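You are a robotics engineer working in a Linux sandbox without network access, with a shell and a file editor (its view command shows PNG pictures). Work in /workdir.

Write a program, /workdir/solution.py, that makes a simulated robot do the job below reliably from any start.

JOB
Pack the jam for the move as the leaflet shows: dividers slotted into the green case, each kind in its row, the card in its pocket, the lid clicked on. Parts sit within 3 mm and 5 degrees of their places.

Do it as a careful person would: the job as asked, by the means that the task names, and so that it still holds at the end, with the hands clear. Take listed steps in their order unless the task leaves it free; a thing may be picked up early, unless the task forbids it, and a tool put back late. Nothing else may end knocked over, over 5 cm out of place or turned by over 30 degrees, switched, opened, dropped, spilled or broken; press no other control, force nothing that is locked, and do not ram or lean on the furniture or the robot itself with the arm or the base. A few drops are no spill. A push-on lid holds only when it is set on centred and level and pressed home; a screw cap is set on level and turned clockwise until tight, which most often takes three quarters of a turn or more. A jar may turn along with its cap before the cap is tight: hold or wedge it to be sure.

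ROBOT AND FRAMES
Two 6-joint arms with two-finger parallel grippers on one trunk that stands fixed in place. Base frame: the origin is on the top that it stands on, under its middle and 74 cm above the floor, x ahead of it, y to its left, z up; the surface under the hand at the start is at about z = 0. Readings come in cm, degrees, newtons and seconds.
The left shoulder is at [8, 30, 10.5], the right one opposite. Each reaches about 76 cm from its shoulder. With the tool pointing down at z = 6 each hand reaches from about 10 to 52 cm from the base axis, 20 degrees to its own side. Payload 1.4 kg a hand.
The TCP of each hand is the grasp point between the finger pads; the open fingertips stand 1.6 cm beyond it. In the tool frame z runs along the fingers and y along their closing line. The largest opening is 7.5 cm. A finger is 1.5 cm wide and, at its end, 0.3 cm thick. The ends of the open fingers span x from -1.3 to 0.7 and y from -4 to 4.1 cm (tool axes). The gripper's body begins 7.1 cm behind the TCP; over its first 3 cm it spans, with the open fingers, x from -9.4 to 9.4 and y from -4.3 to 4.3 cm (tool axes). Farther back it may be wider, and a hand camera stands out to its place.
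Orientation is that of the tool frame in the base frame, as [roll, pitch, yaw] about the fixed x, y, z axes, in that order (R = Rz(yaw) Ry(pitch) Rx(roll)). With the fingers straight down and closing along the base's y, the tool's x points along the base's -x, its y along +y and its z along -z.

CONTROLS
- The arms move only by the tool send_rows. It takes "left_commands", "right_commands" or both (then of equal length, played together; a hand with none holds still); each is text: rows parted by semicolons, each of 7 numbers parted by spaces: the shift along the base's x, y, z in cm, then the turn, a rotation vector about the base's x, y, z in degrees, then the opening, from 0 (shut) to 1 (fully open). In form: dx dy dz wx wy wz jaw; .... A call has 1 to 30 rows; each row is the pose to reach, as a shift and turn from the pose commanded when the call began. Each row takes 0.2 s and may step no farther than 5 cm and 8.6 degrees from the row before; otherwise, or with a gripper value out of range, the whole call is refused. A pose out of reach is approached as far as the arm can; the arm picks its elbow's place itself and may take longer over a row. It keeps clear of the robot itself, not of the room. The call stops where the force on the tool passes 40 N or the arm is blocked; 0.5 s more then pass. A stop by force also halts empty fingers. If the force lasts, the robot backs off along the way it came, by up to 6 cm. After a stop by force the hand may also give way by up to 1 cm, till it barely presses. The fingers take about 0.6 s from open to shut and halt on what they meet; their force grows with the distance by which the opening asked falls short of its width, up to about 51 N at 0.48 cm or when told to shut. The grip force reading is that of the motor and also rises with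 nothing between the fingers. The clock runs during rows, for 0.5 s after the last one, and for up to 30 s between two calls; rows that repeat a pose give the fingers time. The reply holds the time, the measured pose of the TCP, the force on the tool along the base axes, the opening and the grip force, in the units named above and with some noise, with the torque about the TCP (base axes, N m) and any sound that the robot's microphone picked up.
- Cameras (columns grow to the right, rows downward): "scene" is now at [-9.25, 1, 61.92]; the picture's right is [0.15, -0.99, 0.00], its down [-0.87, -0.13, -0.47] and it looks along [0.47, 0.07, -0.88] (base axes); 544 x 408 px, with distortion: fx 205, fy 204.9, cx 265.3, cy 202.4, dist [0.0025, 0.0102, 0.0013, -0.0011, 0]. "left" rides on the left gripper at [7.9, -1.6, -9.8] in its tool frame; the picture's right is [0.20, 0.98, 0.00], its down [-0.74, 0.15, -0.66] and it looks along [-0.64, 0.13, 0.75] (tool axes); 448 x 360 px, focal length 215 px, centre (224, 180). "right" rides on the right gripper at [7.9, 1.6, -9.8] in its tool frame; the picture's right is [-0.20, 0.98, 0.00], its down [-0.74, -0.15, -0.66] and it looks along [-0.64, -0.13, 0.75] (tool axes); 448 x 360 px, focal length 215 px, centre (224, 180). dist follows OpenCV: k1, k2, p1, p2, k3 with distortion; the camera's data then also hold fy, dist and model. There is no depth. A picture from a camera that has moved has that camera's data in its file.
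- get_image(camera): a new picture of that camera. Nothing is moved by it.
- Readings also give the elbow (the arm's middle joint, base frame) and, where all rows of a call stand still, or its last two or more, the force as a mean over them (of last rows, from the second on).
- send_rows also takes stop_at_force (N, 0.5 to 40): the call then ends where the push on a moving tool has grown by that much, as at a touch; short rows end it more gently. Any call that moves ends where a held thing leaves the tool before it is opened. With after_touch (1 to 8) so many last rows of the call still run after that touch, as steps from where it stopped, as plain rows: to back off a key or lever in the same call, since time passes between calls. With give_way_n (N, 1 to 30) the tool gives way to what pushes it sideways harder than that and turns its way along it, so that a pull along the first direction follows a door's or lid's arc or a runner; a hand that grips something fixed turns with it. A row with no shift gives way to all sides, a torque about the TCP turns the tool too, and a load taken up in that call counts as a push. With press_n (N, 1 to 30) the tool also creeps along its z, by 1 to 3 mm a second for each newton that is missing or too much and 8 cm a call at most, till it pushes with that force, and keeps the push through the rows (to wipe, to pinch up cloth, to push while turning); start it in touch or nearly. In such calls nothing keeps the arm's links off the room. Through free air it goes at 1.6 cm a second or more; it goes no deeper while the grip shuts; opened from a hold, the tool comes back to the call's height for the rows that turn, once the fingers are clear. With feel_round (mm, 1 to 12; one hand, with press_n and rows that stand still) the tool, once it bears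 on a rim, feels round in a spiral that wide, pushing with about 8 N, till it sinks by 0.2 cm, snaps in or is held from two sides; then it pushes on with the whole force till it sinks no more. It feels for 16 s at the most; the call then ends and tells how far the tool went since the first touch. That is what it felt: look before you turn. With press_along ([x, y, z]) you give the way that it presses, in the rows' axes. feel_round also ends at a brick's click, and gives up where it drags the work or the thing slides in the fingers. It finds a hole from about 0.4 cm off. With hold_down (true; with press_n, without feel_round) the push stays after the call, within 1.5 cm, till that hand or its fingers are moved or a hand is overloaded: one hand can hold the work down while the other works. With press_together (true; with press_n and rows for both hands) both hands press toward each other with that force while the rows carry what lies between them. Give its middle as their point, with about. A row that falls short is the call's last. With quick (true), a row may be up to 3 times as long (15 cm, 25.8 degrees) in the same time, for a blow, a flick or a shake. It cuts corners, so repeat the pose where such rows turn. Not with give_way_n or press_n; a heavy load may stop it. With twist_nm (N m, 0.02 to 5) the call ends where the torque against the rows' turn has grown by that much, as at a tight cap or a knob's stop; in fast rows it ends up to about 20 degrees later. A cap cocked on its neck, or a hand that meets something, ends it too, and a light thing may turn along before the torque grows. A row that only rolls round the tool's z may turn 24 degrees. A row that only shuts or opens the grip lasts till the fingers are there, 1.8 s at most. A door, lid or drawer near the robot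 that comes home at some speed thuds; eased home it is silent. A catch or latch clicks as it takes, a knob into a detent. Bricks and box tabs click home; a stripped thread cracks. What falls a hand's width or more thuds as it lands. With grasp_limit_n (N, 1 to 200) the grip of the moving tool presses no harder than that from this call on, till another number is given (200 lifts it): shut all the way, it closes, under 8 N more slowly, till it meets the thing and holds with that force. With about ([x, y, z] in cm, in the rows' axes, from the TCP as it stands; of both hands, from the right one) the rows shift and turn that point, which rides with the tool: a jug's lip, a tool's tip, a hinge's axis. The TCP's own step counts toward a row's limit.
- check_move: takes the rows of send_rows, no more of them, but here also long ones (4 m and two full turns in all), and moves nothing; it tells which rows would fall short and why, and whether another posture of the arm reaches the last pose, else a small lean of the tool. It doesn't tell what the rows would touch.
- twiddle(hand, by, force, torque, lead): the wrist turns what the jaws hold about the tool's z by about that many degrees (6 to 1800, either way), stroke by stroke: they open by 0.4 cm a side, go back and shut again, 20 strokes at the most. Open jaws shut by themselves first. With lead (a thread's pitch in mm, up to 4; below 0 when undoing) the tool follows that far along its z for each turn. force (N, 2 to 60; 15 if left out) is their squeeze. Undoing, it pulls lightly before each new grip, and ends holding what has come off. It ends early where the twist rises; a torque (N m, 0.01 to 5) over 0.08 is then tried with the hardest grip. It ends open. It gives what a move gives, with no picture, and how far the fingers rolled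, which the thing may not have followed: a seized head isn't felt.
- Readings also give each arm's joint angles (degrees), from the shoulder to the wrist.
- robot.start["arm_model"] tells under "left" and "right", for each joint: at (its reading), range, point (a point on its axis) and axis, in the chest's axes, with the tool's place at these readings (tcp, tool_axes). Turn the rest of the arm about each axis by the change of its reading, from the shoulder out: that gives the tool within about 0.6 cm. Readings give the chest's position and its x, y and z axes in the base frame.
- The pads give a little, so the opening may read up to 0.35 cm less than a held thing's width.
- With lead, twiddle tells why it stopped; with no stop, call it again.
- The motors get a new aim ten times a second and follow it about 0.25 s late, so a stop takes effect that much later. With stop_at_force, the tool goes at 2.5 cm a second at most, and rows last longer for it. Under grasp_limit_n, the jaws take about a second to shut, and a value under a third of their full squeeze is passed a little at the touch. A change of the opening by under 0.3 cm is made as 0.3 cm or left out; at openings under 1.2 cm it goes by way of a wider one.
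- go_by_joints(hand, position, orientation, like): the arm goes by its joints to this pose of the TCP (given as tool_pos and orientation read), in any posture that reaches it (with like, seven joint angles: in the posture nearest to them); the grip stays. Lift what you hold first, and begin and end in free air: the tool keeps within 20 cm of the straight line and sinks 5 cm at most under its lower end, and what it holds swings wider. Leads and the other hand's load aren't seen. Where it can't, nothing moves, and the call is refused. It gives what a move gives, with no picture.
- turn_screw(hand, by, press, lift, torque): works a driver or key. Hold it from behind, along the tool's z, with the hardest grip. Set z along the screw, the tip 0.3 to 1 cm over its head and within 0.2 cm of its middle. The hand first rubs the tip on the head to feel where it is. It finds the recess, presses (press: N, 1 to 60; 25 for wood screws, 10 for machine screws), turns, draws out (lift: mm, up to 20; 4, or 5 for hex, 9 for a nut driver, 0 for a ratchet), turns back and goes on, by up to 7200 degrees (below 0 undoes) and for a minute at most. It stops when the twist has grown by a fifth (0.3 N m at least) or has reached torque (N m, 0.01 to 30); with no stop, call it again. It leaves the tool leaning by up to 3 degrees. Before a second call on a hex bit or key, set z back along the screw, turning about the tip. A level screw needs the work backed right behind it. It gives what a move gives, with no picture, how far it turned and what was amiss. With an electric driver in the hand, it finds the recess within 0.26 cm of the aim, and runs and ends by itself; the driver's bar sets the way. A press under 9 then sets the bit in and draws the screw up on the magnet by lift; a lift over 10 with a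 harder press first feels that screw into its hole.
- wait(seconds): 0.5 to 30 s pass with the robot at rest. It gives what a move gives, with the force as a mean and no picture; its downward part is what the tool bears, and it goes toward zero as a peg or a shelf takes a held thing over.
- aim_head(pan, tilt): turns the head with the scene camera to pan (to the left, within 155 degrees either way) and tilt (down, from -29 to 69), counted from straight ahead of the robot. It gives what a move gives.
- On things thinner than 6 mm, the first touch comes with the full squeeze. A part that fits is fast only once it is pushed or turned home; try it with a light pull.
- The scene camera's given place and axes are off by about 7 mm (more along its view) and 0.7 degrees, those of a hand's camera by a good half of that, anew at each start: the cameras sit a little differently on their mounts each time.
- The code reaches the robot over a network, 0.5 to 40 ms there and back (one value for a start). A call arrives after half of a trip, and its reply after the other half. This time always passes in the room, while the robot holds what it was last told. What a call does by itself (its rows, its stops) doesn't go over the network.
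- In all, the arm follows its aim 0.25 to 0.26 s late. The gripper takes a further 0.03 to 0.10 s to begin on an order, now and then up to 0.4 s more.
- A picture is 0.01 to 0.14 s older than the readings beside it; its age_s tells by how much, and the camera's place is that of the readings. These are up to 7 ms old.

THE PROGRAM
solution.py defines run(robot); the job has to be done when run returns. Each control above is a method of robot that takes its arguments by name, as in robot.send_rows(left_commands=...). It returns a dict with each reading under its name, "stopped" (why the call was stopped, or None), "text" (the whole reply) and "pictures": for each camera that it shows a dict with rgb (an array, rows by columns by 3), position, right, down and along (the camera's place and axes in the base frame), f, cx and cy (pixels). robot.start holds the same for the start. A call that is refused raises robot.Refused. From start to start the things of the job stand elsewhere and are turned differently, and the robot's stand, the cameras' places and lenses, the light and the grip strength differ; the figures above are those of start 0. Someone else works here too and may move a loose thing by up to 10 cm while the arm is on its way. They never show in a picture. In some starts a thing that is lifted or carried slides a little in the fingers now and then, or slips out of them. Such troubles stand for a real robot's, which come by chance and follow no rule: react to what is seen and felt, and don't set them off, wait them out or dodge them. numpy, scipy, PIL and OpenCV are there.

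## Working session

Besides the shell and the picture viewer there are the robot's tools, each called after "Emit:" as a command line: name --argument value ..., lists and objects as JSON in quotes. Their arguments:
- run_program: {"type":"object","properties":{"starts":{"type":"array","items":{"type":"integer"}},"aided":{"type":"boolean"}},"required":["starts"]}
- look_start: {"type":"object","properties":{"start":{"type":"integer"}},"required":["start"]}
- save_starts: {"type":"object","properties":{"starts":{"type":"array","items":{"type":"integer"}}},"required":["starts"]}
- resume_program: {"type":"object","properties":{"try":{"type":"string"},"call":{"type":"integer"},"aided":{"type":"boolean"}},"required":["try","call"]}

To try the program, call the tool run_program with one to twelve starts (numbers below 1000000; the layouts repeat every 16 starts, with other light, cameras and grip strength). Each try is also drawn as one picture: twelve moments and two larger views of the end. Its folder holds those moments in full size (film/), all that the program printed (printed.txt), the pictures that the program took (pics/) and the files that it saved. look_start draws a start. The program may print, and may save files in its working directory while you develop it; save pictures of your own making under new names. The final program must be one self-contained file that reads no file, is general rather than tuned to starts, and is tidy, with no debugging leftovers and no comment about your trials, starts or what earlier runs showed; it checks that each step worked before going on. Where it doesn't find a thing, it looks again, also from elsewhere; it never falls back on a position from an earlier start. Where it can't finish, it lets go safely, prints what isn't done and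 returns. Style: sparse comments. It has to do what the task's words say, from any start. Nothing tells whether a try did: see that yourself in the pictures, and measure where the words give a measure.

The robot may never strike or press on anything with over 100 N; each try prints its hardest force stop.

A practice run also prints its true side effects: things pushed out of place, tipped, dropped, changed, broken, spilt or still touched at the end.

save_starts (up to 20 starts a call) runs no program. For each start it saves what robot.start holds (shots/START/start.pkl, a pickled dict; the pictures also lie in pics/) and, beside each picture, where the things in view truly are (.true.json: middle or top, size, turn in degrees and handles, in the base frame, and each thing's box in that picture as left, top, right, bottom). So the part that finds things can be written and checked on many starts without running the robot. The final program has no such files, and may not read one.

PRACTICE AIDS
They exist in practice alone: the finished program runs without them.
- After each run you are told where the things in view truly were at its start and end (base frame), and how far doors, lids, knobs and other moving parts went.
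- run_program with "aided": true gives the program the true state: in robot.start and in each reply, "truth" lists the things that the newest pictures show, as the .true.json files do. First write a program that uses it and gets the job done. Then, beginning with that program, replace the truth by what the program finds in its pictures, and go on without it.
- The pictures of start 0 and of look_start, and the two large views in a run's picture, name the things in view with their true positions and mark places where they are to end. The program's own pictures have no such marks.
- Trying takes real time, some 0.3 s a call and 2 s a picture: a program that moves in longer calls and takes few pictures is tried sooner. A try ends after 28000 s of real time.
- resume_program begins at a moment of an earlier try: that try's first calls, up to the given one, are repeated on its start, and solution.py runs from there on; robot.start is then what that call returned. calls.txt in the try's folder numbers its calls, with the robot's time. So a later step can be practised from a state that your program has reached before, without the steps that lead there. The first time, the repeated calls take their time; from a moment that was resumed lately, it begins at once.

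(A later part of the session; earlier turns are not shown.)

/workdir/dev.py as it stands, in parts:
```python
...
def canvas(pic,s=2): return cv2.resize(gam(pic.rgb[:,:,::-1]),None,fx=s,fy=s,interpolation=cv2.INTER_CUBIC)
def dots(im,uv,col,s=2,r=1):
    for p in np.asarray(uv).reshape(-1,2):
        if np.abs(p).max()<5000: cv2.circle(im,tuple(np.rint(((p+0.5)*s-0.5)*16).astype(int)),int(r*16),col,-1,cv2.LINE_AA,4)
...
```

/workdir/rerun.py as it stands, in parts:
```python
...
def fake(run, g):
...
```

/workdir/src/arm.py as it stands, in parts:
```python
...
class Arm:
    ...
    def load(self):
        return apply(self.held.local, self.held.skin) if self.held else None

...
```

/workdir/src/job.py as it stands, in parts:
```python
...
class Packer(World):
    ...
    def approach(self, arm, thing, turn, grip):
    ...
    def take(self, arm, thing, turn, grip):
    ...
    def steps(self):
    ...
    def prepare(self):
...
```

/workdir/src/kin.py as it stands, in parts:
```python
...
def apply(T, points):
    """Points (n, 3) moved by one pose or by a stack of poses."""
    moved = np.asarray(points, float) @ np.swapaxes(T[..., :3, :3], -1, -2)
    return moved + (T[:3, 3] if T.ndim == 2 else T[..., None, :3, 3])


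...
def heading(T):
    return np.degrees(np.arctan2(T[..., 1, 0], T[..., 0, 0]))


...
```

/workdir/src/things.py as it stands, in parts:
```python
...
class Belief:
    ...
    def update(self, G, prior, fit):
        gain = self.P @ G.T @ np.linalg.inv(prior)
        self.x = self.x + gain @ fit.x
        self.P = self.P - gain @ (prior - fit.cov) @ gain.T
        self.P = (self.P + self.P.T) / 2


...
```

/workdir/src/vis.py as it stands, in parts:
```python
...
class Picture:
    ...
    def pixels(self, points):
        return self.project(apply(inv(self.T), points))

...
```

```bash
cd /workdir && cat t79.py; cat dev.py; cat src/vis.py; head -130 runs/057_start128/calls.txt | cut -c1-60 | awk '{printf "%s | ", $0} END {print ""}' | cut -c1-5000
```

```text
from rerun import *
from multiprocessing import Pool
g=load('kin','vis','things','arm','world','survey','strays','job'); globals().update(g)
def one(seed):
    rng=np.random.default_rng(seed); w=fake('049_start149',g); steps=list(w.steps()); rb=w.robot
    send=rb.send_rows
    def noisy(**k):
        send(**k)
        for a in rb.T:
            if a+'_commands' in k and rb.aim[a][2,3]>12 and abs(rb.aim[a][1,3])>45: rb.T[a]=moved(rb.aim[a],rng.normal(size=6)*.4-[0,0,.5,0,0,0])
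        return rb.reply()
    rb.send_rows=noisy
    gi=rb.get_image
    def img(camera):
        r=gi(camera)
        if camera!='scene': rb.T[camera]=moved(rb.T[camera],rng.normal(size=6)*.04); w.note(rb.reply())
        return r
    rb.get_image=img
    seeks=[]; sk=w.seek
    def seek(p,t): sk(p,t); seeks.append(t.name[:3])
    w.seek=seek
    try: w.prepare(); out=[round(w.plan(*s)[0],1) for s in steps[:2]]
    except Exception as e: out=[repr(e)]
    return '%d %s %s leaf %s case %s lid %s %.0f rack %s %.0f jars %s'%(seed,np.array(out),seeks[3:],np.round(w.leaflet[:2]),w.case.xy.round(1),w.lid.xy.round(1),heading(w.lid.T),w.rack.xy.round(1),heading(w.rack.T),sorted(np.array([j.xy for j in w.jars]).round().astype(int).tolist()))
for l in Pool(2).map(one,[3,3,0,1]+list(range(16,28))): print(l)
import pickle, json, glob, sys, numpy as np, cv2
from mont import mont
np.set_printoptions(precision=2,suppress=True,linewidth=170)
def load(*names):
    g={}
    exec(compile(''.join(open(f'/workdir/src/{n}.py').read() for n in names),'src','exec'),g)
    return g
def gam(x,g=0.7): return (255*(np.clip(x,0,255)/255.)**g).astype(np.uint8)
def canvas(pic,s=2): return cv2.resize(gam(pic.rgb[:,:,::-1]),None,fx=s,fy=s,interpolation=cv2.INTER_CUBIC)
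def dots(im,uv,col,s=2,r=1):
    for p in np.asarray(uv).reshape(-1,2):
        if np.abs(p).max()<5000: cv2.circle(im,tuple(np.rint(((p+0.5)*s-0.5)*16).astype(int)),int(r*16),col,-1,cv2.LINE_AA,4)
def logs(run):
    L=[l for f in sorted(glob.glob(f'/workdir/runs/{run}/log??.pkl')) for l in pickle.load(open(f,'rb'))]
    return L
def mkpic(g,l):
    p=g['Picture'].__new__(g['Picture']); p.__dict__.update(l['pic']); p.rgb=cv2.imdecode(p.rgb,1).astype(np.float32); p.hidden=cv2.imdecode(p.hidden,0); p.arm=None; return p
def mkworld(g,l=None,start=0):
    class Rb: pass
    Rb.start=pickle.load(open(f'/workdir/shots/{start}/start.pkl','rb')); w=g['Packer'](Rb())
    if l:
        s=l['state']; w.belief.x=s['x'].copy(); w.leaflet=s['leaflet']; w.sides=s.get('sides',w.sides); by={'case':w.case,'rack':w.rack,'left':w.arms[0],'right':w.arms[1],None:None,'table':g['Table']}
        for a,(q,wd,m,sl) in zip(w.arms,s['arms']): a.q,a.width,a.mount,a.slack=q,wd,m,sl
        for t,(k,T,c,loc,*fl) in zip(w.things,s["things"]):
            t.known,t.seen,t.carrier,t.local=k,k,by[c],loc
            if c in('left','right'): by[c].held=t
    return w
def ckpt(g,run,n):
    d=pickle.load(open(f'/workdir/runs/{run}/ckpt_{n}.pkl','rb'))
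    class Rb: pass
    Rb.start=dict(pickle.load(open('/workdir/shots/0/start.pkl','rb')),arm_model=d['model']); w=g['Packer'](Rb()); all_=w.things+w.arms
    for o,v in zip(all_+[w,w.belief],d['objs']):
        for k,x in v.items(): setattr(o,k,(all_+[g['Table']])[x[1]] if isinstance(x,tuple) and len(x)==2 and isinstance(x[0],str) else x)
    return w


# ---------------------------------------------------------------- colours

def chroma(c):
    return np.log((c[..., 0] + 6) / (c[..., 1] + 6)), np.log((c[..., 2] + 6) / (c[..., 1] + 6))


def green(c):
    r, b = chroma(c)
    return ramp(-r, -0.04, 0.16) * ramp(b, 0.08, 0.0)


def blue(c):
    r, b = chroma(c)
    return ramp(b - r, 0.0, 0.4) * ramp(-r, -0.06, 0.04) * ramp(b, -0.04, 0.04)


def red(c):
    r, b = chroma(c)
    return ramp(r + 0.5 * b, 0.1, 0.35) * ramp(b, 0.1, 0.02)


def yellow(c):
    r, b = chroma(c)
    glare = ramp(c @ [-1, 2, -1], 22, 40) * ramp(c[..., 0], 225, 248)
    return np.maximum(ramp(-r - 0.5 * b, 0.03, 0.18) * ramp(r, -0.1, -0.02) * ramp(-b, 0.28, 0.42), glare)


def purple(c):
    r, b = chroma(c)
    return ramp(b, 0.0, 0.14) * ramp(r, -0.02, 0.07)


def pale(c):
    r, b = chroma(c)
    return ramp(b, -0.34, -0.12) * ramp(np.abs(r - 0.05), 0.3, 0.15) * ramp(b, 0.15, 0.05)


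def hue(c):
    """Any change of this marks an edge."""
    return np.stack(chroma(c) + (0.5 * bright(c),), -1) * 1.5


def bright(c):
    return np.log(c.mean(-1) + 8)


def jam(c):
    return -0.8 * np.log(c[..., 2] + 15)


def ink(c):
    return np.log(c.min(-1) + 25)


def dark(c):
    return -np.log(c.max(-1) + 25)


# ---------------------------------------------------------------- pictures

class Picture:
    def __init__(self, shot):
        self.rgb = shot['rgb'].astype(np.float32)
        self.f = np.array([shot['f'], shot.get('fy', shot['f'])])
        self.centre = np.array([shot['cx'], shot['cy']]) - 0.5
        self.dist = np.array(shot.get('dist', np.zeros(5)), float)
        axes = Rotation.from_matrix(np.c_[shot['right'], shot['down'], shot['along']])
        self.T = pose(axes.as_matrix(), shot['position'])
        self.size = np.array(self.rgb.shape[1::-1])
        self.hidden, self.arm = np.zeros(self.rgb.shape[:2], np.uint8), None

    def distort(self, xy):
        if not self.dist.any():
            return xy
        k1, k2, p1, p2, k3 = self.dist[:5]
        x, y = xy[..., 0], xy[..., 1]
        r2 = np.minimum(x * x + y * y, 4)
        g = 1 + r2 * (k1 + r2 * (k2 + r2 * k3))
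        return np.stack([x * g + 2 * p1 * x * y + p2 * (r2 + 2 * x * x),
                         y * g + 2 * p2 * x * y + p1 * (r2 + 2 * y * y)], -1)

    def project(self, points):
        """Pixels of points given in the camera's frame."""
        return self.distort(points[..., :2] / np.maximum(points[..., 2:], 0.3)) * self.f + self.centre

    def pixels(self, points):
        return self.project(apply(inv(self.T), points))

    def rays(self, uv):
        xy = want = (uv - self.centre) / self.f
        for _ in range(8 if self.dist.any() else 0):
            xy = xy + want - self.distort(xy)
        return np.concatenate([xy, np.ones(xy.shape[:-1] + (1,))], -1)

    def on_plane(self, uv, z):
        d = self.rays(uv) @ self.T[:3, :3].T
        return self.T[:3, 3] + d * ((z - self.T[2, 3]) / np.minimum(d[..., 2], -1e-3))[..., None]

    def sample(self, uv, image=None):
        image = self.rgb if image is None else image
        grid = uv.reshape(len(uv), -1, 2).astype(np.float32)
        values = cv2.remap(image, grid, None, cv2.INTER_LINEAR, borderMode=cv2.BORDER_REPLICATE)
        return values.reshape(uv.shape[:-1] + image.shape[2:])

    def shows(self, uv, border=2):
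        inside = ((uv >= border) & (uv <= self.size - 1 - border)).all(-1)
        ij = np.clip(np.rint(uv), 0, self.size - 1).astype(int)
        return inside & (self.hidden[ij[..., 1], ij[..., 0]] == 0)

    def hull(self, points):
        return cv2.convexHull(np.rint(np.clip(self.project(points), -5000, 5000)).astype(np.int32))

    def hide(self, points, margin):
        """Marks the convex hull of points in the camera's frame as covered."""
        cv2.fillConvexPoly(self.hidden, self.hull(points), 1)
        cv2.polylines(self.hidden, [self.hull(points)], True, 1, 2 * margin + 1)

    def unveiled(self, points):
        """A copy without the haze of a clear sheet that spans points in the camera's frame."""
        pic, mask = copy.copy(self), cv2.fillConvexPoly(np.zeros_like(self.hidden), self.hull(points), 1)
        veil = np.percentile(self.rgb[(mask > 0) & (self.hidden == 0)], 12, axis=0)
        pic.rgb = np.where(mask[..., None], np.clip((self.rgb - 0.85 * veil) * 2, 0, 255), self.rgb).astype(np.float32)
        return pic

    def edges(self, uv, normal, key, reach):
        """Distance along each normal to where `key` drops, and how clear that drop is."""
        reach = np.ceil(reach)
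        s = np.arange(-reach - 4, reach + 4.1, 0.5)
        line = uv[:, None] + s[:, None] * normal[:, None]
        side = normal[:, None, ::-1] * [1, -1]
        profile = sum(self.sample(line + t * side) for t in (-1, 0, 1)) / 3
        value, seen = key(profile), self.shows(line, 0)
        n, i = len(s) - 16, np.arange(len(uv))
        drop = sum(value[:, 8 - k:8 - k + n] - value[:, 8 + k:8 + k + n] for k in (1, 2, 3, 4)) / 4
        drop = norm(drop) if drop.ndim == 3 else drop
        drop = drop * (seen[:, 4:4 + n] & seen[:, 12:12 + n])
        k = np.argmax(drop * (1 - 0.5 * (s[8:-8] / reach) ** 2), 1)
        # The place itself comes from the slope of the light, which blur does not shift.
        window = (profile[i[:, None], k[:, None] + np.arange(17)] / 255) ** 2.2
        level = np.einsum('nsc,nc->ns', window, window[:, 3:6].mean(1) - window[:, 11:14].mean(1))
        slope = np.maximum(level[:, :-2] - level[:, 2:], 0)
        slope /= slope.max(1, keepdims=True) + 1e-12
        at, x = np.zeros(len(uv)), np.arange(-7, 8) * 0.5
        for _ in range(4):
            w = slope ** 2 * np.exp(-0.5 * ((x - at[:, None]) / 1.2) ** 2) + 1e-9
            at = (w * x).sum(1) / w.sum(1)
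        return s[k + 8] + at, drop[i, k] * (np.abs(at) < 2.5)


class Fit:
    """Fits parameters x, zero on average with covariance `prior`, so that outlines meet edges.

    outlines(x, close) lists (key, points, normals); place(x) is the pose of the points in the camera.
    """

    def __init__(self, pic, outlines, place, prior, reaches, x=None):
        L = np.linalg.cholesky(prior)
        self.x = np.zeros(len(L)) if x is None else x
        self.cov, self.share, self.count, self.sought = prior, 0.0, 0, 0
        for reach in reaches:
            groups = [g for g in outlines(self.x, reach <= 3) if len(g[1])]
            if not groups:
                self.share, self.count = 0.0, 0
                return
            points, normals = (np.vstack([g[i] for g in groups]) for i in (1, 2))

            def across(x):
                return (pic.project(apply(place(x), points)) * normals).sum(1)

            found = np.hstack([pic.edges(pic.project(apply(place(self.x), p)), n, key, reach)
                               for key, p, n in groups])
            want, trust = across(self.x) + found[0], ramp(found[1], 0.08, 0.3)
            for scale in (1, 0.5, 0.25, 0.2):
                now = across(self.x)
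                J = np.stack([across(self.x + d) - now for d in L.T * 1e-3], 1) * 1e3
                miss = want - now
                w = trust / (1 + (miss / max(scale * reach, 0.6)) ** 2) ** 2 / max(0.9, 0.3 * reach) ** 2
                H = J.T @ (w[:, None] * J) + np.eye(len(L))
                self.x = self.x + L @ np.linalg.solve(H, J.T @ (w * miss) - np.linalg.solve(L, self.x))
            good = (trust > 0.3) & (np.abs(want - across(self.x)) < 1.1)
            self.cov = L @ np.linalg.inv(H) @ L.T
            self.share, self.count, self.sought = good.mean(), good.sum(), len(good)


# ---------------------------------------------------------------- shapes

def picture_normals(pic, T, points, ways):
    """Pixels of edge points, the edges' normals there, and whether the edges are usable."""
    P = apply(T, points)
    uv = pic.project(P)
    along = pic.project(P + 0.05 * ways @ T[:3, :3].T) - uv
    length = norm(along) + 1e-9
    usable = (P[:, 2] > 2) & pic.shows(uv) & (length * P[:, 2] > 0.005 * pic.f[0])
    return uv, along[:, ::-1] * [1, -1] / length[:, None], usable


def middles(length, spacing):
    """The middles of equal pieces of a length, as fractions of it."""
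    count = max(round(length / spacing), 1)
    return (np.arange(count) + 0.5) / count


class Boxes:
    """A shape of one colour, made of boxes (x0, x1, y0, y1, z0, z1)."""

    def __init__(self, boxes, key, spacing=0.5, usable=None, crease=None, close=None, clear=False, rounding=0.0):
        boxes = np.array(boxes, float) + np.tile([rounding, -rounding], 3)
        self.lo, self.hi, self.key, self.crease = boxes[:, 0::2], boxes[:, 1::2], key, crease
        self.close, self.clear, self.rounding = close or key, clear, rounding
        points, ways = [], []
        for lo, hi in zip(self.lo, self.hi):
            for way in np.eye(3):
                n = int((hi - lo) @ way / spacing) or int(close is not None)
                for u, v in ((0, 0), (0, 1), (1, 0), (1, 1)):
                    corner = u * np.roll(way, 1) + v * np.roll(way, 2)
                    points.append(lo + (hi - lo) * (corner + np.outer(np.arange(n) + 0.5, way) / max(n, 1)))
                    ways.append(np.tile(way, (n, 1)))
        points, ways = np.vstack(points), np.vstack(ways)
        keep = usable(points) if usable else slice(None)
        self.points, self.ways = points[keep], ways[keep]

    def hits(self, T, rays):
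        """Depth and face axis that camera rays meet; T is the shape's pose in the camera."""
        origin, d = inv(T)[:3, 3], rays @ T[:3, :3]
        d = np.where(np.abs(d) < 1e-9, 1e-9, d)[:, None]
        a, b = (self.lo - origin) / d, (self.hi - origin) / d
        near = np.minimum(a, b)
        t = near.max(2)
        t = np.where((t < np.maximum(a, b).min(2)) & (t > 0), t, np.inf)
        i, k = np.arange(len(rays)), t.argmin(1)
        return t[i, k], near[i, k].argmax(1)

    def depth(self, T, rays):
        return self.hits(T, rays)[0]

    def surface(self, spacing):
        """For each part, points on it and their outward normals, as long as the area that they stand for."""
        points, normals, lo, size = [], [], self.lo[0] - self.rounding, self.hi[0] - self.lo[0] + 2 * self.rounding
        for axis, side in itertools.product(range(3), (0, 1)):
            cuts = [[side] if i == axis else middles(size[i], spacing) for i in range(3)]
            face = lo + size * np.array(list(itertools.product(*cuts)))
            points.append(face)
            area = size.prod() / size[axis] / len(face)
            normals.append(np.tile(np.eye(3)[axis] * (2 * side - 1) * area, (len(face), 1)))
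        return [(np.vstack(points), np.vstack(normals))]

    def outline(self, pic, T, close):
        """Visible edges as (key, points, picture normals that point out of the key)."""
        uv, n, ok = picture_normals(pic, T, self.points, self.ways)
        z = apply(T, self.points)[:, 2]
        ok[ok] = self.depth(T, pic.rays(uv[ok])) > z[ok] - 0.03
        points, uv, n, z = self.points[ok], uv[ok], n[ok], z[ok]
        depth, face = map(np.array, zip(*[self.hits(T, pic.rays(uv + s * n)) for s in (-1.6, -0.1, 0.1, 1.6)]))
        hit = np.isfinite(depth)
        groups = [(self.close if close else self.key, hit[1] & ~hit[2] & ~hit[3], hit[2] & ~hit[1] & ~hit[0])]
        if self.crease and tilt(pic.T @ T) < 40:
            top = (face == 2) & (np.abs(depth - z) < 0.8)
            wall = hit & (face != 2) & self.crease(points)
            groups.append((bright, top[:2].all(0) & wall[2:].all(0), top[2:].all(0) & wall[:2].all(0)))
        groups = [(key, a | b, np.where(a[:, None], n, -n)) for key, a, b in groups]
        out = np.c_[groups[0][2], -(groups[0][2] * pic.rays(uv)[:, :2]).sum(1)]
        points = points + self.rounding * (out / norm(out)[:, None]) @ T[:3, :3]
        return [(key, points[used], normals[used]) for key, used, normals in groups]


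class Round:
    """A jar: cylinders (radius, z0, z1) on one axis, the last of them the cap."""

    def __init__(self, cylinders, key):
        self.radius, self.z0, self.z1 = np.array(cylinders, float).T
        self.key, self.clear = key, False

    def depths(self, T, rays):
        origin, d = inv(T)[:3, 3], rays @ T[:3, :3]
        a, b = (d[:, :2] ** 2).sum(1)[:, None] + 1e-12, (d[:, :2] @ origin[:2])[:, None]
        room = b * b - a * (origin[:2] @ origin[:2] - self.radius ** 2)
        root = np.sqrt(np.maximum(room, 0))
        ends = [(z - origin[2]) / (d[:, 2:] + 1e-12) for z in (self.z0, self.z1)]
        near = np.maximum((-b - root) / a, np.minimum(*ends))
        far = np.minimum((-b + root) / a, np.maximum(*ends))
        return np.where((room > 0) & (near < far) & (near > 0), near, np.inf)

    def depth(self, T, rays):
        return self.depths(T, rays).min(1)

    def surface(self, spacing):
        parts = []
        for radius, z0, z1, end in zip(self.radius, self.z0, self.z1, (-1, 1)):
            ring = spin(2, 360 * middles(2 * np.pi * radius, spacing))[:, :, 0]
            wall = (ring * radius + UP * (z0 + (z1 - z0) * middles(z1 - z0, spacing))[:, None, None]).reshape(-1, 3)
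            count = int(np.pi * (radius / spacing) ** 2)
            disc = spin(2, 137.5 * np.arange(count))[:, :, 0] * radius * np.sqrt(middles(count, 1))[:, None]
            normals = [wall * [1, 1, 0] * 2 * np.pi * (z1 - z0) / len(wall),
                       np.tile(UP * end * np.pi * radius ** 2 / count, (count, 1))]
            parts.append((np.vstack([wall, disc + UP * (z1 if end > 0 else z0)]), np.vstack(normals)))
        return parts

    def outline(self, pic, T, close):
        eye, ring = inv(T)[:3, 3], spin(2, np.arange(0, 360, 5))[:, :, 0]
        top, neck, radius = self.z1[-1], self.z0[-1], self.radius[-1]
        wall, face = ring @ eye > radius, eye[2] > top
        spread = np.degrees(np.arccos(min(radius / (norm(eye[:2]) + 1e-6), 1)))
        flanks = spin(2, np.degrees(np.arctan2(eye[1], eye[0])) + np.array([spread, -spread]))[:, :, 0]

        def edge(key, out, r, z, inward, width=0.0):
            """Edge points whose key lies toward `inward`, in a band at least `width` pixels wide."""
            points = out * r + np.multiply.outer(z, UP)
            ways = np.tile(UP, (len(out), 1)) if np.ndim(z) else np.cross(UP, out)
            uv, n, ok = picture_normals(pic, T, points, ways)
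            band = (n * (uv - pic.project(apply(T, points + inward)))).sum(1)
            ok &= np.abs(band) > width
            return hue if close else key, points[ok], (n * np.sign(band)[:, None])[ok]

        def flank(key, r, heights):
            out = np.repeat(flanks, len(heights), 0)
            return edge(key, out, r, np.tile(heights, 2), -out, 0 if spread > 30 else np.inf)

        rim = ring[wall != face]
        groups = [edge(self.key, rim, radius - 0.02, top - 0.05, -rim if face else -UP),
                  flank(self.key, radius, np.linspace(neck + 0.2, top - 0.3, 4)),
                  flank(jam, self.radius[0] - 0.02, np.linspace(1.5, neck - 0.9, 7)),
                  edge(hue, ring[wall & (eye[2] > neck - 2)], radius, neck, 1.1 * UP, 4.5)]
        return groups + [edge(hue, ring[wall & face], radius - 0.02, top - 0.05, -1.1 * UP, 4.5)] * close
1 1.0 s send_rows | 2 1.0 s get_image | 3 2.1 s send_rows | 4 2.1 s get_image | 5 3.3 s send_rows | 6 3.3 s get_image | 7 4.2 s send_rows | 8 4.2 s get_image | 9 5.4 s send_rows | 10 5.4 s get_image | 11 6.5 s send_rows | 12 6.5 s get_image | 13 8.1 s aim_head | 14 8.1 s get_image | 15 10.3 s aim_head | 16 10.3 s get_image | 17 11.9 s aim_head | 18 11.9 s get_image | 19 16.9 s send_rows | 20 20.9 s send_rows | 21 23.6 s send_rows | 22 26.1 s send_rows | 23 26.1 s get_image | 24 29.1 s send_rows | 25 29.1 s get_image | 26 31.3 s send_rows | 27 31.3 s get_image | 28 35.3 s send_rows | 29 35.3 s get_image | 30 37.3 s send_rows | 31 37.3 s get_image | 32 40.1 s send_rows | 33 40.2 s get_image | 34 42.4 s send_rows | 35 42.4 s get_image | 36 46.6 s send_rows | 37 50.5 s send_rows | 38 52.1 s aim_head | 39 52.1 s get_image | 40 54.3 s aim_head | 41 54.3 s get_image | 42 55.9 s aim_head | 43 55.9 s get_image | 44 63.8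 s send_rows | 45 67.3 s send_rows | 46 67.3 s get_image | 47 70.3 s send_rows | 48 70.3 s get_image | 49 72.5 s send_rows | 50 72.5 s get_image | 51 76.5 s send_rows | 52 76.5 s get_image | 53 78.5 s send_rows | 54 78.5 s get_image | 55 81.3 s send_rows | 56 81.3 s get_image | 57 83.5 s send_rows | 58 83.5 s get_image | 59 87.1 s send_rows | 60 90.6 s send_rows | 61 92.2 s aim_head | 62 92.2 s get_image | 63 94.4 s aim_head | 64 94.4 s get_image | 65 96.0 s aim_head | 66 96.0 s get_image | 67 115.3 s send_rows | 68 118.9 s send_rows | 69 122.4 s send_rows | 70 124.1 s send_rows | 71 125.2 s send_rows | 72 125.2 s get_image | 73 127.4 s send_rows | 74 127.5 s get_image | 75 129.8 s send_rows | 76 131.3 s send_rows | 77 131.3 s get_image | 78 133.1 s send_rows | 79 134.8 s send_rows | 80 134.8 s get_image | 81 138.7 s send_rows | 82 138.7 s get_image | 83 140.1 s send_rows | 84 141.2 s send_rows | 85 141.2 s get_image | 86 143.0 s send_rows | 87 144.7 s send_rows | 88 146.5 s send_rows | 89 146.5 s get_image | 90 148.3 s send_rows | 91 149.8 s send_rows | 92 149.8 s get_image | 93 151.2 s send_rows | 94 152.6 s send_rows | 95 153.7 s send_rows | 96 155.4 s send_rows | 97 155.4 s get_image | 98 156.6 s send_rows | 99 159.6 s send_rows | 100 159.6 s get_image | 101 161.7 s send_rows | 102 161.7 s get_image | 103 163.8 s send_rows | 104 163.8 s get_image | 105 166.0 s send_rows | 106 167.7 s send_rows | 107 168.9 s send_rows | 108 170.6 s send_rows | 109 170.6 s get_image | 110 174.2 s send_rows | 111 174.2 s get_image | 112 175.4 s send_rows | 113 176.5 s send_rows | 114 176.6 s get_image | 115 178.4 s send_rows | 116 180.1 s send_rows | 117 181.8 s send_rows | 118 181.8 s get_image | 119 183.7 s send_rows | 120 185.2 s send_rows | 121 185.2 s get_image | 122 186.4 s send_rows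 | 123 187.6 s send_rows | 124 189.1 s send_rows | 125 190.8 s send_rows | 126 190.8 s get_image | 127 191.9 s send_rows | 128 194.8 s send_rows | 129 194.8 s get_image | 130 196.4 s send_rows | 
```

```bash
cd /workdir && cat > t81.py <<'EOF'
from rerun import *
g=load('kin','vis','things','arm','world','survey','strays','job'); globals().update(g)
w=fake('057_start128',g); steps=list(w.steps()); rb=w.robot
sk=w.seek
def seek(p,t):
    sk(p,t); print('seek',t.name,t.known,w.belief.x[t.slot])
w.seek=seek
se=w.search
def search(pic,thing,*a,**k):
    r=se(pic,thing,*a,**k)
    if thing is w.rack: print('  search',a[1:3],'%.2f'%r[0],r[1][:2,3],'%.1f'%heading(r[1]))
    return r
w.search=search
me=w.measure
ims=[]
def measure(pic,thing,*a,**k):
    r=me(pic,thing,*a,**k)
    if thing is w.rack:
        print('  measure',rb.last[-12:],r[0].x[6:],'%.2f/%d'%(r[0].share,r[0].count))
    return r
w.measure=measure
w.prepare(); print('rack',w.belief.x[w.rack.slot])
def draw(pic):
    im=canvas(pic,1)
    for t,c in zip(w.plates,[(0,255,0),(0,255,0),(255,0,0),(255,0,0),(0,0,255)]): dots(im,pic.pixels(apply(t.T,t.skin)),c,1,1.5)
    ims.append(im)
fu=w.follow_up
def follow(arm,thing,*a):
    p=fu(arm,thing,*a); print('follow',thing.name,w.belief.x[thing.slot]); draw(p); return p
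w.follow_up=follow
plan=w.plan(*steps[0]); print(plan[1].name,plan[4:])
_, arm, thing, site, turn, grip = plan
w.approach(arm, thing, turn, grip); w.take(arm,thing,turn,grip)
for n in ('019','041'): pass
fs=sorted(glob.glob('runs/057_start128/pics/*scene.png'))
print(fs[:11])
ims+= [cv2.resize(cv2.imread(fs[i])[80:260,230:454],(448,360),interpolation=cv2.INTER_CUBIC) for i in (3,6,9)]
cv2.imwrite('v/a.png',np.vstack([np.hstack(ims[:3]),np.hstack(ims[3:6])]))
EOF
python t81.py
```

```text
seek case True [27.78 15.24 -0.28]
seek case True [ 27.76  15.28 -90.33]
seek case True [ 27.73  15.26 -90.26]
  search (4.2, 0.6) 0.31 [31.7 -9.1] -22.5
  search (0.9, 0.3) 0.32 [32.6 -9.7] -24.5
  search (4.2, 0.6) 0.38 [35.  -7.3] 157.5
  search (0.9, 0.3) 0.36 [35.6 -7.6] 155.5
  search (4.2, 0.6) 0.24 [ 27.1 -13.7] -22.5
  search (0.9, 0.3) 0.25 [ 28. -14.] -24.5
seek rack True [ 35.48  -7.68 153.95]
seek lid True [ 27.31 -33.77  10.31]
seek cherry jar True [19.84 34.97  0.01]
rack [ 35.48  -7.68 153.95]
left (np.int64(1), np.int64(6))
  search (2.4, 0.3) 0.20 [36.98 -5.28] 153.9
  measure ics/086_left [ 0.74  2.48 -0.07] 0.68/322
  search (10.2, 0.6) 0.32 [36.81 -2.2 ] 153.9
  search (0.9, 0.3) 0.28 [36.21 -1.9 ] 153.9
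follow rack [ 36.21  -5.2  153.88]
  measure ics/088_left [-0.06  0.    0.  ] 0.60/275
  search (10.2, 0.6) 0.30 [36.76 -2.2 ] 153.9
  search (0.9, 0.3) 0.38 [37.36 -2.5 ] 153.9
follow rack [ 36.16  -5.2  153.88]
  measure ics/092_left [0.03 0.07 0.04] 0.62/249
  search (10.2, 0.6) 0.31 [37.99 -2.73] 153.9
  search (0.9, 0.3) 0.35 [37.69 -2.43] 153.9
follow rack [ 36.19  -5.13 153.93]
['runs/057_start128/pics/000_scene.png', 'runs/057_start128/pics/015_scene.png', 'runs/057_start128/pics/017_scene.png', 'runs/057_start128/pics/019_scene.png', 'runs/057_start128/pics/046_scene.png', 'runs/057_start128/pics/048_scene.png', 'runs/057_start128/pics/050_scene.png', 'runs/057_start128/pics/074_scene.png', 'runs/057_start128/pics/076_scene.png', 'runs/057_start128/pics/078_scene.png', 'runs/057_start128/pics/1000_scene.png']
```

View /workdir/v/a.png

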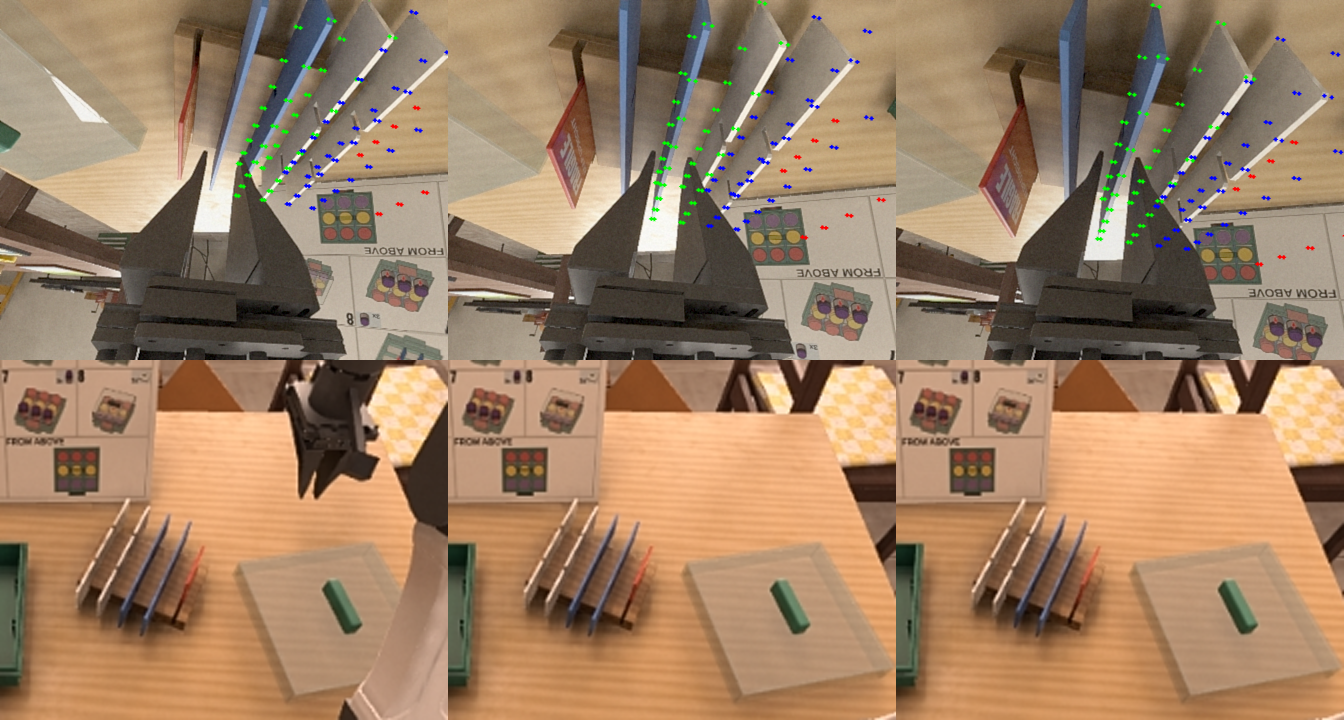

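```bash
cd /workdir && cat t80.py; ls -d runs/* | wc -l; ls -d runs/*/pics | wc -l; ls shots | wc -l; nproc; df -h . | tail -1; cat src/strays.py
```

```text
# survey margins over recorded tries: true vs phantom scores
from rerun import *
from multiprocessing import Pool
g=load('kin','vis','things','arm','world','survey','strays','job'); globals().update(g)
if not os.path.exists('v/layouts.pkl'):
    LAY={}
    for d in sorted(glob.glob('runs/04[268]_start*')):
        k=int(d.split('start')[1])%16
        for l in [l for l in pickle.load(open(d+'/log00.pkl','rb')) if l['tag']=='scene'][:3]:
            for t in l['truth'] or []: LAY.setdefault(k,{})[(t['name'],tuple(np.round(t['centre'][:2])))]=t
    pickle.dump(LAY,open('v/layouts.pkl','wb'))
LAY=pickle.load(open('v/layouts.pkl','rb'))
TN={'case':'jam case','rack':'blue divider','lid':'clear lid'}
def err(k,name,xy):
    n=TN.get(name,name.replace(' jar',' jam jar')); return min(norm(np.array(t['centre'][:2])-xy) for t in LAY[k].values() if t['name']==n)
def one(run):
    k=int(run.split('start')[1])%16; w=fake(run,g); log=[]; se=w.search; sv=w.survey; keep={}
    def search(pic,thing,around,span,*a):
        r=se(pic,thing,around,span,*a)
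        if span==0.9 and not pic.arm and keep and hasattr(w,'fits') and not w.fits(thing,r[1]): return r
        if span==0.9 and not pic.arm: log.append((thing.name,r[0],err(k,thing.name,r[1][:2,3]),r[1][:2,3]))
        return r
    def survey(p): keep['p']=p; sv(p)
    w.search=search; w.survey=survey; w.look_around=lambda: log.append(('AROUND',0,0,0))
    try: w.prepare()
    except Exception as e: return run+' '+repr(e)
    out=run.replace('_start',':')
    for n in ('case','rack','lid'):
        L=[l for l in log if l[0]==n]; t=[l[1] for l in L if l[2]<6]; f=[l for l in L if l[2]>=6]; f=max(f,key=lambda l:l[1]) if f else (0,0,0,0)
        out+=' %s %.2f/%.2f'%(n[0],max(t,default=0),f[1])
    grid=w.table_grid(0.4)+UP*JAR_TOP; p=keep['p']; allowed=w.in_the_open(p[-1],grid)
    for th in [w.case]+w.plates: allowed&=distance(grid-UP*4.5,th.T,th.bulk[0])>1.5
    lo,hi=1,(0,)
    for name,key in KINDS.items():
        s=np.max([w.cap_scores(pic,key,grid) for pic in p],0)*allowed
        for j in w.jars:
            if j.name==name and j.known: d=norm(grid[...,:2]-j.xy); lo=min(lo,s[d<2].max()); s=s*(d>4.4)
        hi=max(hi,(s.max(),name[:3],round(err(k,name,grid.reshape(-1,3)[s.argmax(),:2]),1)))
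    out+=' j %.2f/%.2f %s %s'%(lo,*hi)+' err %.1f'%max(err(k,t.name,t.xy) for t in [w.case,w.rack,w.lid]+w.jars if t.known)
    return out+' '+' '.join(l[0][:3] for l in log if l[0] not in('case','rack','lid'))+' '+' '.join('-'+t.name for t in w.things if not t.known)
runs=sys.argv[1:] or [d[5:] for d in sorted(glob.glob('runs/04[6-9]_*')+glob.glob('runs/05*'))]
for l in Pool(2).imap(one,runs): print(l,flush=True)
231
168
100
2
/dev/vda        252G   19G   63G  24% /


# ---------------------------------------------------------------- things that lie in any pose

# Colours as logarithms of red / green, blue / green and brightness, less those of the table: mean and spread.
TINTS = {'wood': (0, 0, -0.05, 0.035, 0.06, 0.35), 'shade': (0.06, -0.1, -0.8, 0.06, 0.14, 0.5),
         'white': (-0.16, 0.23, -0.4, 0.07, 0.07, 0.6), 'veil': (-0.125, 0.2, 0.04, 0.04, 0.07, 0.2),
         'green': (-0.66, 0.14, -1.1, 0.22, 0.09, 0.6), 'blue': (-0.5, 0.65, -1.1, 0.19, 0.13, 0.55),
         'card': (0.6, 0.17, -0.7, 0.32, 0.15, 0.55),
         'cherry jam': (0.5, 0.13, -1.15, 0.28, 0.15, 0.4), 'cherry cap': (0.77, 0.23, -0.5, 0.24, 0.08, 0.4),
         'peach jam': (0.28, -0.7, -0.6, 0.08, 0.33, 0.4), 'peach cap': (0.02, -0.72, -0.2, 0.07, 0.28, 0.38),
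         'fig jam': (0.14, 0.18, -1.1, 0.1, 0.16, 0.42), 'fig cap': (0.16, 0.78, -0.5, 0.09, 0.15, 0.4)}
PAINTS = {'case': [{'green': 1}], 'rack': [], 'white divider': [{'white': 1}], 'blue divider': [{'blue': 1}],
          'card': [{'card': 0.8, 'white': 0.2}], 'lid': [{'green': 1}, {'veil': 0.7, 'white': 0.3}],
          **{name: [{name[:-3] + 'jam': 0.8, 'white': 0.2}, {name[:-3] + 'cap': 1, 'white': 0.01}] for name in KINDS}}


def patch(xs, zs):
    return np.array([(x, 0, z) for x in xs for z in zs])


def climb(score, T, keeps, spreads, free, lever):
    """Improves poses by random steps in the `free` base axes, and keeps ever fewer of them."""
    random, T = np.random.default_rng(0), T[:, None]
    for keep, spread in zip(keeps, spreads):
        scores = score(T.reshape(-1, 4, 4)).reshape(T.shape[:2])
        best = np.argsort(-scores.max(1))[:int(keep)]
        found = T[best, scores[best].argmax(1)]
        steps = random.normal(size=(max(12, 200 // len(best)), 6)) * spread * free
        steps *= random.random(steps.shape) < 0.6
        steps[0] = 0
        turns = Rotation.from_rotvec(steps[:, 3:] / lever).as_matrix()
        T = pose(turns @ found[:, None, :3, :3], found[:, None, :3, 3] + steps[:, :3])
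    return found


class Stray:
    """Finds the pose of a lost thing that explains most of its colours in pictures from several sides."""
    SPACINGS, STEP, SPAN, HEIGHT = (1.5, 0.8, 0.4), 0.5, 20, 14

    # What tells top from bottom: slots, print, cap. A colour, its points, and the turns that look alike.
    TELLTALES = {'white divider': (lambda c: -pale(c), patch((-2.95, 2.95), np.linspace(2.6, 4.1, 6)), 180),
                 'blue divider': (lambda c: -blue(c), patch((-2.95, 2.95), np.linspace(0.3, 1.8, 6)), 180),
                 'card': (ink, patch(np.linspace(-2.2, 2.2, 15), np.linspace(5.2, 5.9, 4)), 90)}

    def __init__(self, world, thing, spot, pictures):
        self.world, self.thing, self.spot = world, thing, spot
        self.centred, self.lever = pose(p=-thing.middle), max(thing.bulk[0][0], 3.5)
        self.surfaces = []
        for spacing in self.SPACINGS:
            parts = [part for shape in thing.shapes for part in shape.surface(spacing)]
            points, normals = map(np.vstack, zip(*parts))
            self.surfaces.append((points - thing.middle, normals,
                                  np.concatenate([[i] * len(part[0]) for i, part in enumerate(parts)])))
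        self.views = [view for view in map(self.evidence, pictures) if view]
        axes = [np.arange(c - self.SPAN, c + self.SPAN, self.STEP) for c in spot]
        self.grid = np.stack(np.meshgrid(*axes, np.arange(-1.5, self.HEIGHT, self.STEP), indexing='ij'), -1)
        self.room = world.room(self.grid, [world.case]).astype(np.float32)
        if thing in world.plates:
            self.room = np.maximum(self.room, np.minimum(world.room(self.grid, [world.case, world.rack]), 0))

    def evidence(self, pic):
        """How much more each pixel looks like each part than like what is known there, and the depth of that."""
        world, uv = self.world, np.stack(np.meshgrid(*map(np.arange, pic.size)), -1)
        rays, foot = pic.rays(uv[::2, ::2]).reshape(-1, 3), pic.on_plane(uv, 0.0)
        clutter = (~world.in_the_open(pic, foot - [1.5, 0, 0]) | ~world.on_table(foot, 1.5)
                   | (np.abs(np.abs(foot[..., :2]) - np.abs(world.arms[0].chain.base[:2])) < (5, 12)).all(-1))
        front, covers = np.full(uv.shape[:2], 1e3, np.float32), {}
        for thing in world.present():
            for shape in thing.shapes if norm(thing.xy - self.spot) < 45 else []:
                depth = np.minimum(shape.depth(inv(pic.T) @ thing.T, rays), 1e3).astype(np.float32)
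                depth = cv2.resize(depth.reshape(uv[::2, ::2].shape[:2]), pic.size, interpolation=cv2.INTER_NEAREST)
                covers[thing.name] = np.minimum(covers.get(thing.name, 1e3), cv2.erode(depth, np.ones((7, 7))))
                front = front if shape.clear else np.minimum(front, depth)
        shown = pic.shows(uv) & (norm(foot[..., :2] - self.spot) < 35)
        bare = shown & ~clutter & (np.min([front, *covers.values()], 0) == 1e3)
        if bare.sum() < 300:
            return None
        colour = np.dstack(chroma(pic.rgb) + (np.log(pic.rgb + 6).mean(-1),))
        if self.thing is world.lid:  # It may veil half of the wood in view.
            bare &= colour[..., 1] <= np.median(colour[bare, 1])
        colour -= np.median(colour[bare], 0)
        like = {name: np.exp(-0.5 * norm((colour - tint[:3]) / tint[3:]) ** 2) / np.prod(tint[3:])
                for name, tint in TINTS.items()}

        def parts(name):
            return np.array([sum(like[tint] * share for tint, share in paint.items()) for paint in PAINTS[name]])

        own = parts(self.thing.name)
        known = like['wood'] + 0.1 * like['shade'] + clutter * (3 * like['white'] + like['veil'] + 0.4 * own.sum(0))
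        known += sum((depth < 1e3) * parts(name).sum(0) for name, depth in covers.items())
        gain = ((own - known) / (own.sum(0) + known + 1) * shown).astype(np.float32)
        scale = pic.f[0] / norm(np.r_[self.spot, 3] - pic.T[:3, 3])
        maps = [np.vstack([np.dstack([cv2.GaussianBlur(g, (0, 0), 0.25 * spacing * scale) * shown, front])
                           for g in gain]) for spacing in self.SPACINGS]
        return pic, maps

    def gains(self, view, P, part, level):
        """The evidence at points in a view's camera frame, and whether it tells anything."""
        pic, maps = view
        uv = np.clip(pic.project(P), 0, pic.size - 1) + np.multiply.outer(part, (0, pic.size[1]))
        gain, front = np.moveaxis(pic.sample(uv, maps[level]), -1, 0)
        return gain, (P[..., 2] < front + 0.6) & (P[..., 2] > 4) & (gain != 0)

    def explained(self, T, level):
        """Pixels that the thing explains with its middle at poses T, and pixels that it covers."""
        (points, normals, part), total = self.surfaces[level], np.zeros((2, len(T)))
        for view in self.views:
            C = inv(view[0].T) @ T
            P = apply(C, points)
            gain, seen = self.gains(view, P, part, level)
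            facing = np.maximum(inv(C)[:, :3, 3] @ normals.T - (points * normals).sum(1), 0)
            area = seen * facing * view[0].f[0] ** 2 / np.maximum(P[..., 2], 4) ** 3
            total += (gain * area).sum(1), area.sum(1)
        return total

    def score(self, T, level):
        """As explained, but less where the thing would float or be inside another."""
        cells = np.rint((apply(T, self.surfaces[0][0]) - self.grid[0, 0, 0]) / self.STEP).astype(int)
        room = self.room[tuple(np.moveaxis(np.clip(cells, 0, np.array(self.room.shape) - 1), -1, 0))]
        odd = 3 * np.maximum(-room - 0.2, 0).mean(1) + 0.15 * np.maximum(room.min(1) - 0.7, 0)
        odd += 0.3 * np.maximum(T[:, 2, 3] - 10, 0) + ~self.world.on_table(T[:, :3, 3])
        gain, area = self.explained(T, level)
        return gain - odd * area

    def guesses(self, count=15000):
        """Poses that put some point of the thing where the views agree on its colour."""
        random, (points, normals, part) = np.random.default_rng(0), self.surfaces[1]
        grid = self.grid.reshape(len(self.grid), -1, 3)
        votes = np.zeros(grid.shape[:2])
        for view in self.views:
            gain, seen = self.gains(view, apply(inv(view[0].T), grid), part.max() * (self.thing.name != 'lid'), 2)
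            votes += np.maximum(gain, -0.3) * seen * (1 if view[0].arm else 0.3)
        weights = np.maximum(votes.ravel() * (self.room.ravel() > -0.4), 0) ** 3 + 1e-9
        marks = points[part == part.max() * (self.thing.name != 'lid')]
        R = Rotation.from_quat(random.normal(size=(count, 4))).as_matrix()
        level = spin(2, random.uniform(0, 360, count)) @ spin(0, random.choice(self.rests(), count))
        R = np.where((tilt(R) < (50 if self.thing is self.world.lid else 180))[:, None, None], R, level)
        R[::2] = level[::2]
        return (pose(R, grid.reshape(-1, 3)[random.choice(len(weights), count, p=weights / weights.sum())])
                @ pose(p=-marks[random.integers(len(marks), size=count)]))

    def rests(self):
        """The turns about its x by which the thing can rest."""
        return [0] if self.thing is self.world.lid else [0, 90, 180] if self.thing in self.world.jars else [0, 90, -90]

    def improve(self, T, level, keep, free=1):
        spreads = np.geomspace(0.7, 0.2, 10) * self.SPACINGS[level]
        return climb(lambda T: self.score(T, level), T, np.geomspace(*keep, 10), spreads, free, self.lever)

    def rest(self, T):
        """The best pose to be had by sliding poses T about on their level."""
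        for level in (1, 2):
            T = self.improve(T, level, (6, 1), (1, 1, 0, 0, 0, 1))
        return T[0]

    def search(self, seats):
        """The best pose, one at rest or in a seat if that does nearly as well; its carrier and its merit."""
        thing, case = self.thing, self.world.case
        seated = np.reshape([carrier.T @ local for carrier, local in seats], (-1, 4, 4)) @ inv(self.centred)
        T = self.guesses()
        for level, keep in enumerate([(400, 60), (60, 12), (10, 2)]):
            T = self.improve(np.vstack([T, seated]), level, keep)
        bonus = 1.03 if thing is self.world.lid else 1.12
        options = [(T[0], T[0], Table, 1.0)]
        for turn in (90, -90) if thing in self.world.plates else self.rests():
            R = spin(2, np.arange(0, 360, 5)) @ spin(0, turn)
            height = -apply(pose(R[0]), thing.skin - thing.middle)[:, 2].min()
            inside = distance(T[0, :3, 3], case.T, case.bulk[0]) < -0.5
            rest = self.rest(pose(R, np.r_[T[0, :2, 3], height + FLOOR * inside]))
            options.append((rest, rest, Table if turn or inside else None, bonus))
        if seats:
            rest = self.rest(seated)
            off = norm(gap(rest, seated) * [1, 1, 1, 0, 0, 0.15 * (thing not in self.world.jars)])
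            if off.min() < 1.2:
                i = off.argmin()
                options.append((rest, seated[i], seats[i][0], 1.13 if thing.name in KINDS else 1.3))
        seen, T, carriers, bonus = zip(*options)
        best = (self.score(np.array(seen), 2) * bonus).argmax()
        gain, area = self.score(seen[best][None], 2)[0], self.explained(seen[best][None], 2)[1, 0]
        return T[best] @ self.centred, carriers[best], gain / (area + 1000)

    def right_way_up(self, views):
        """The turn of a plate about its middle that agrees with views (picture, pose); one on edge is upright."""
        key, points, step = self.TELLTALES[self.thing.name]
        turns = pose(spin(1, np.arange(0, 360, step)), self.thing.middle) @ self.centred
        if abs(views[0][1][2, 1]) < 0.35 and tilt(views[0][1] @ turns).min() < 30:
            return turns[tilt(views[0][1] @ turns).argmin()]
        points = (points + patch(np.linspace(-0.45, 0.45, 7), [0])[:, None]).reshape(-1, 3)
        evidence = np.zeros(len(turns))
        for pic, T in views:
            uv = pic.pixels(apply(T @ turns, points)).reshape(len(turns), 7, -1, 2)
            seen = pic.shows(uv).all((0, 1))
            evidence += (key(pic.sample(uv)) * seen).sum(2).max(1)
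        return turns[evidence.argmax()]
```

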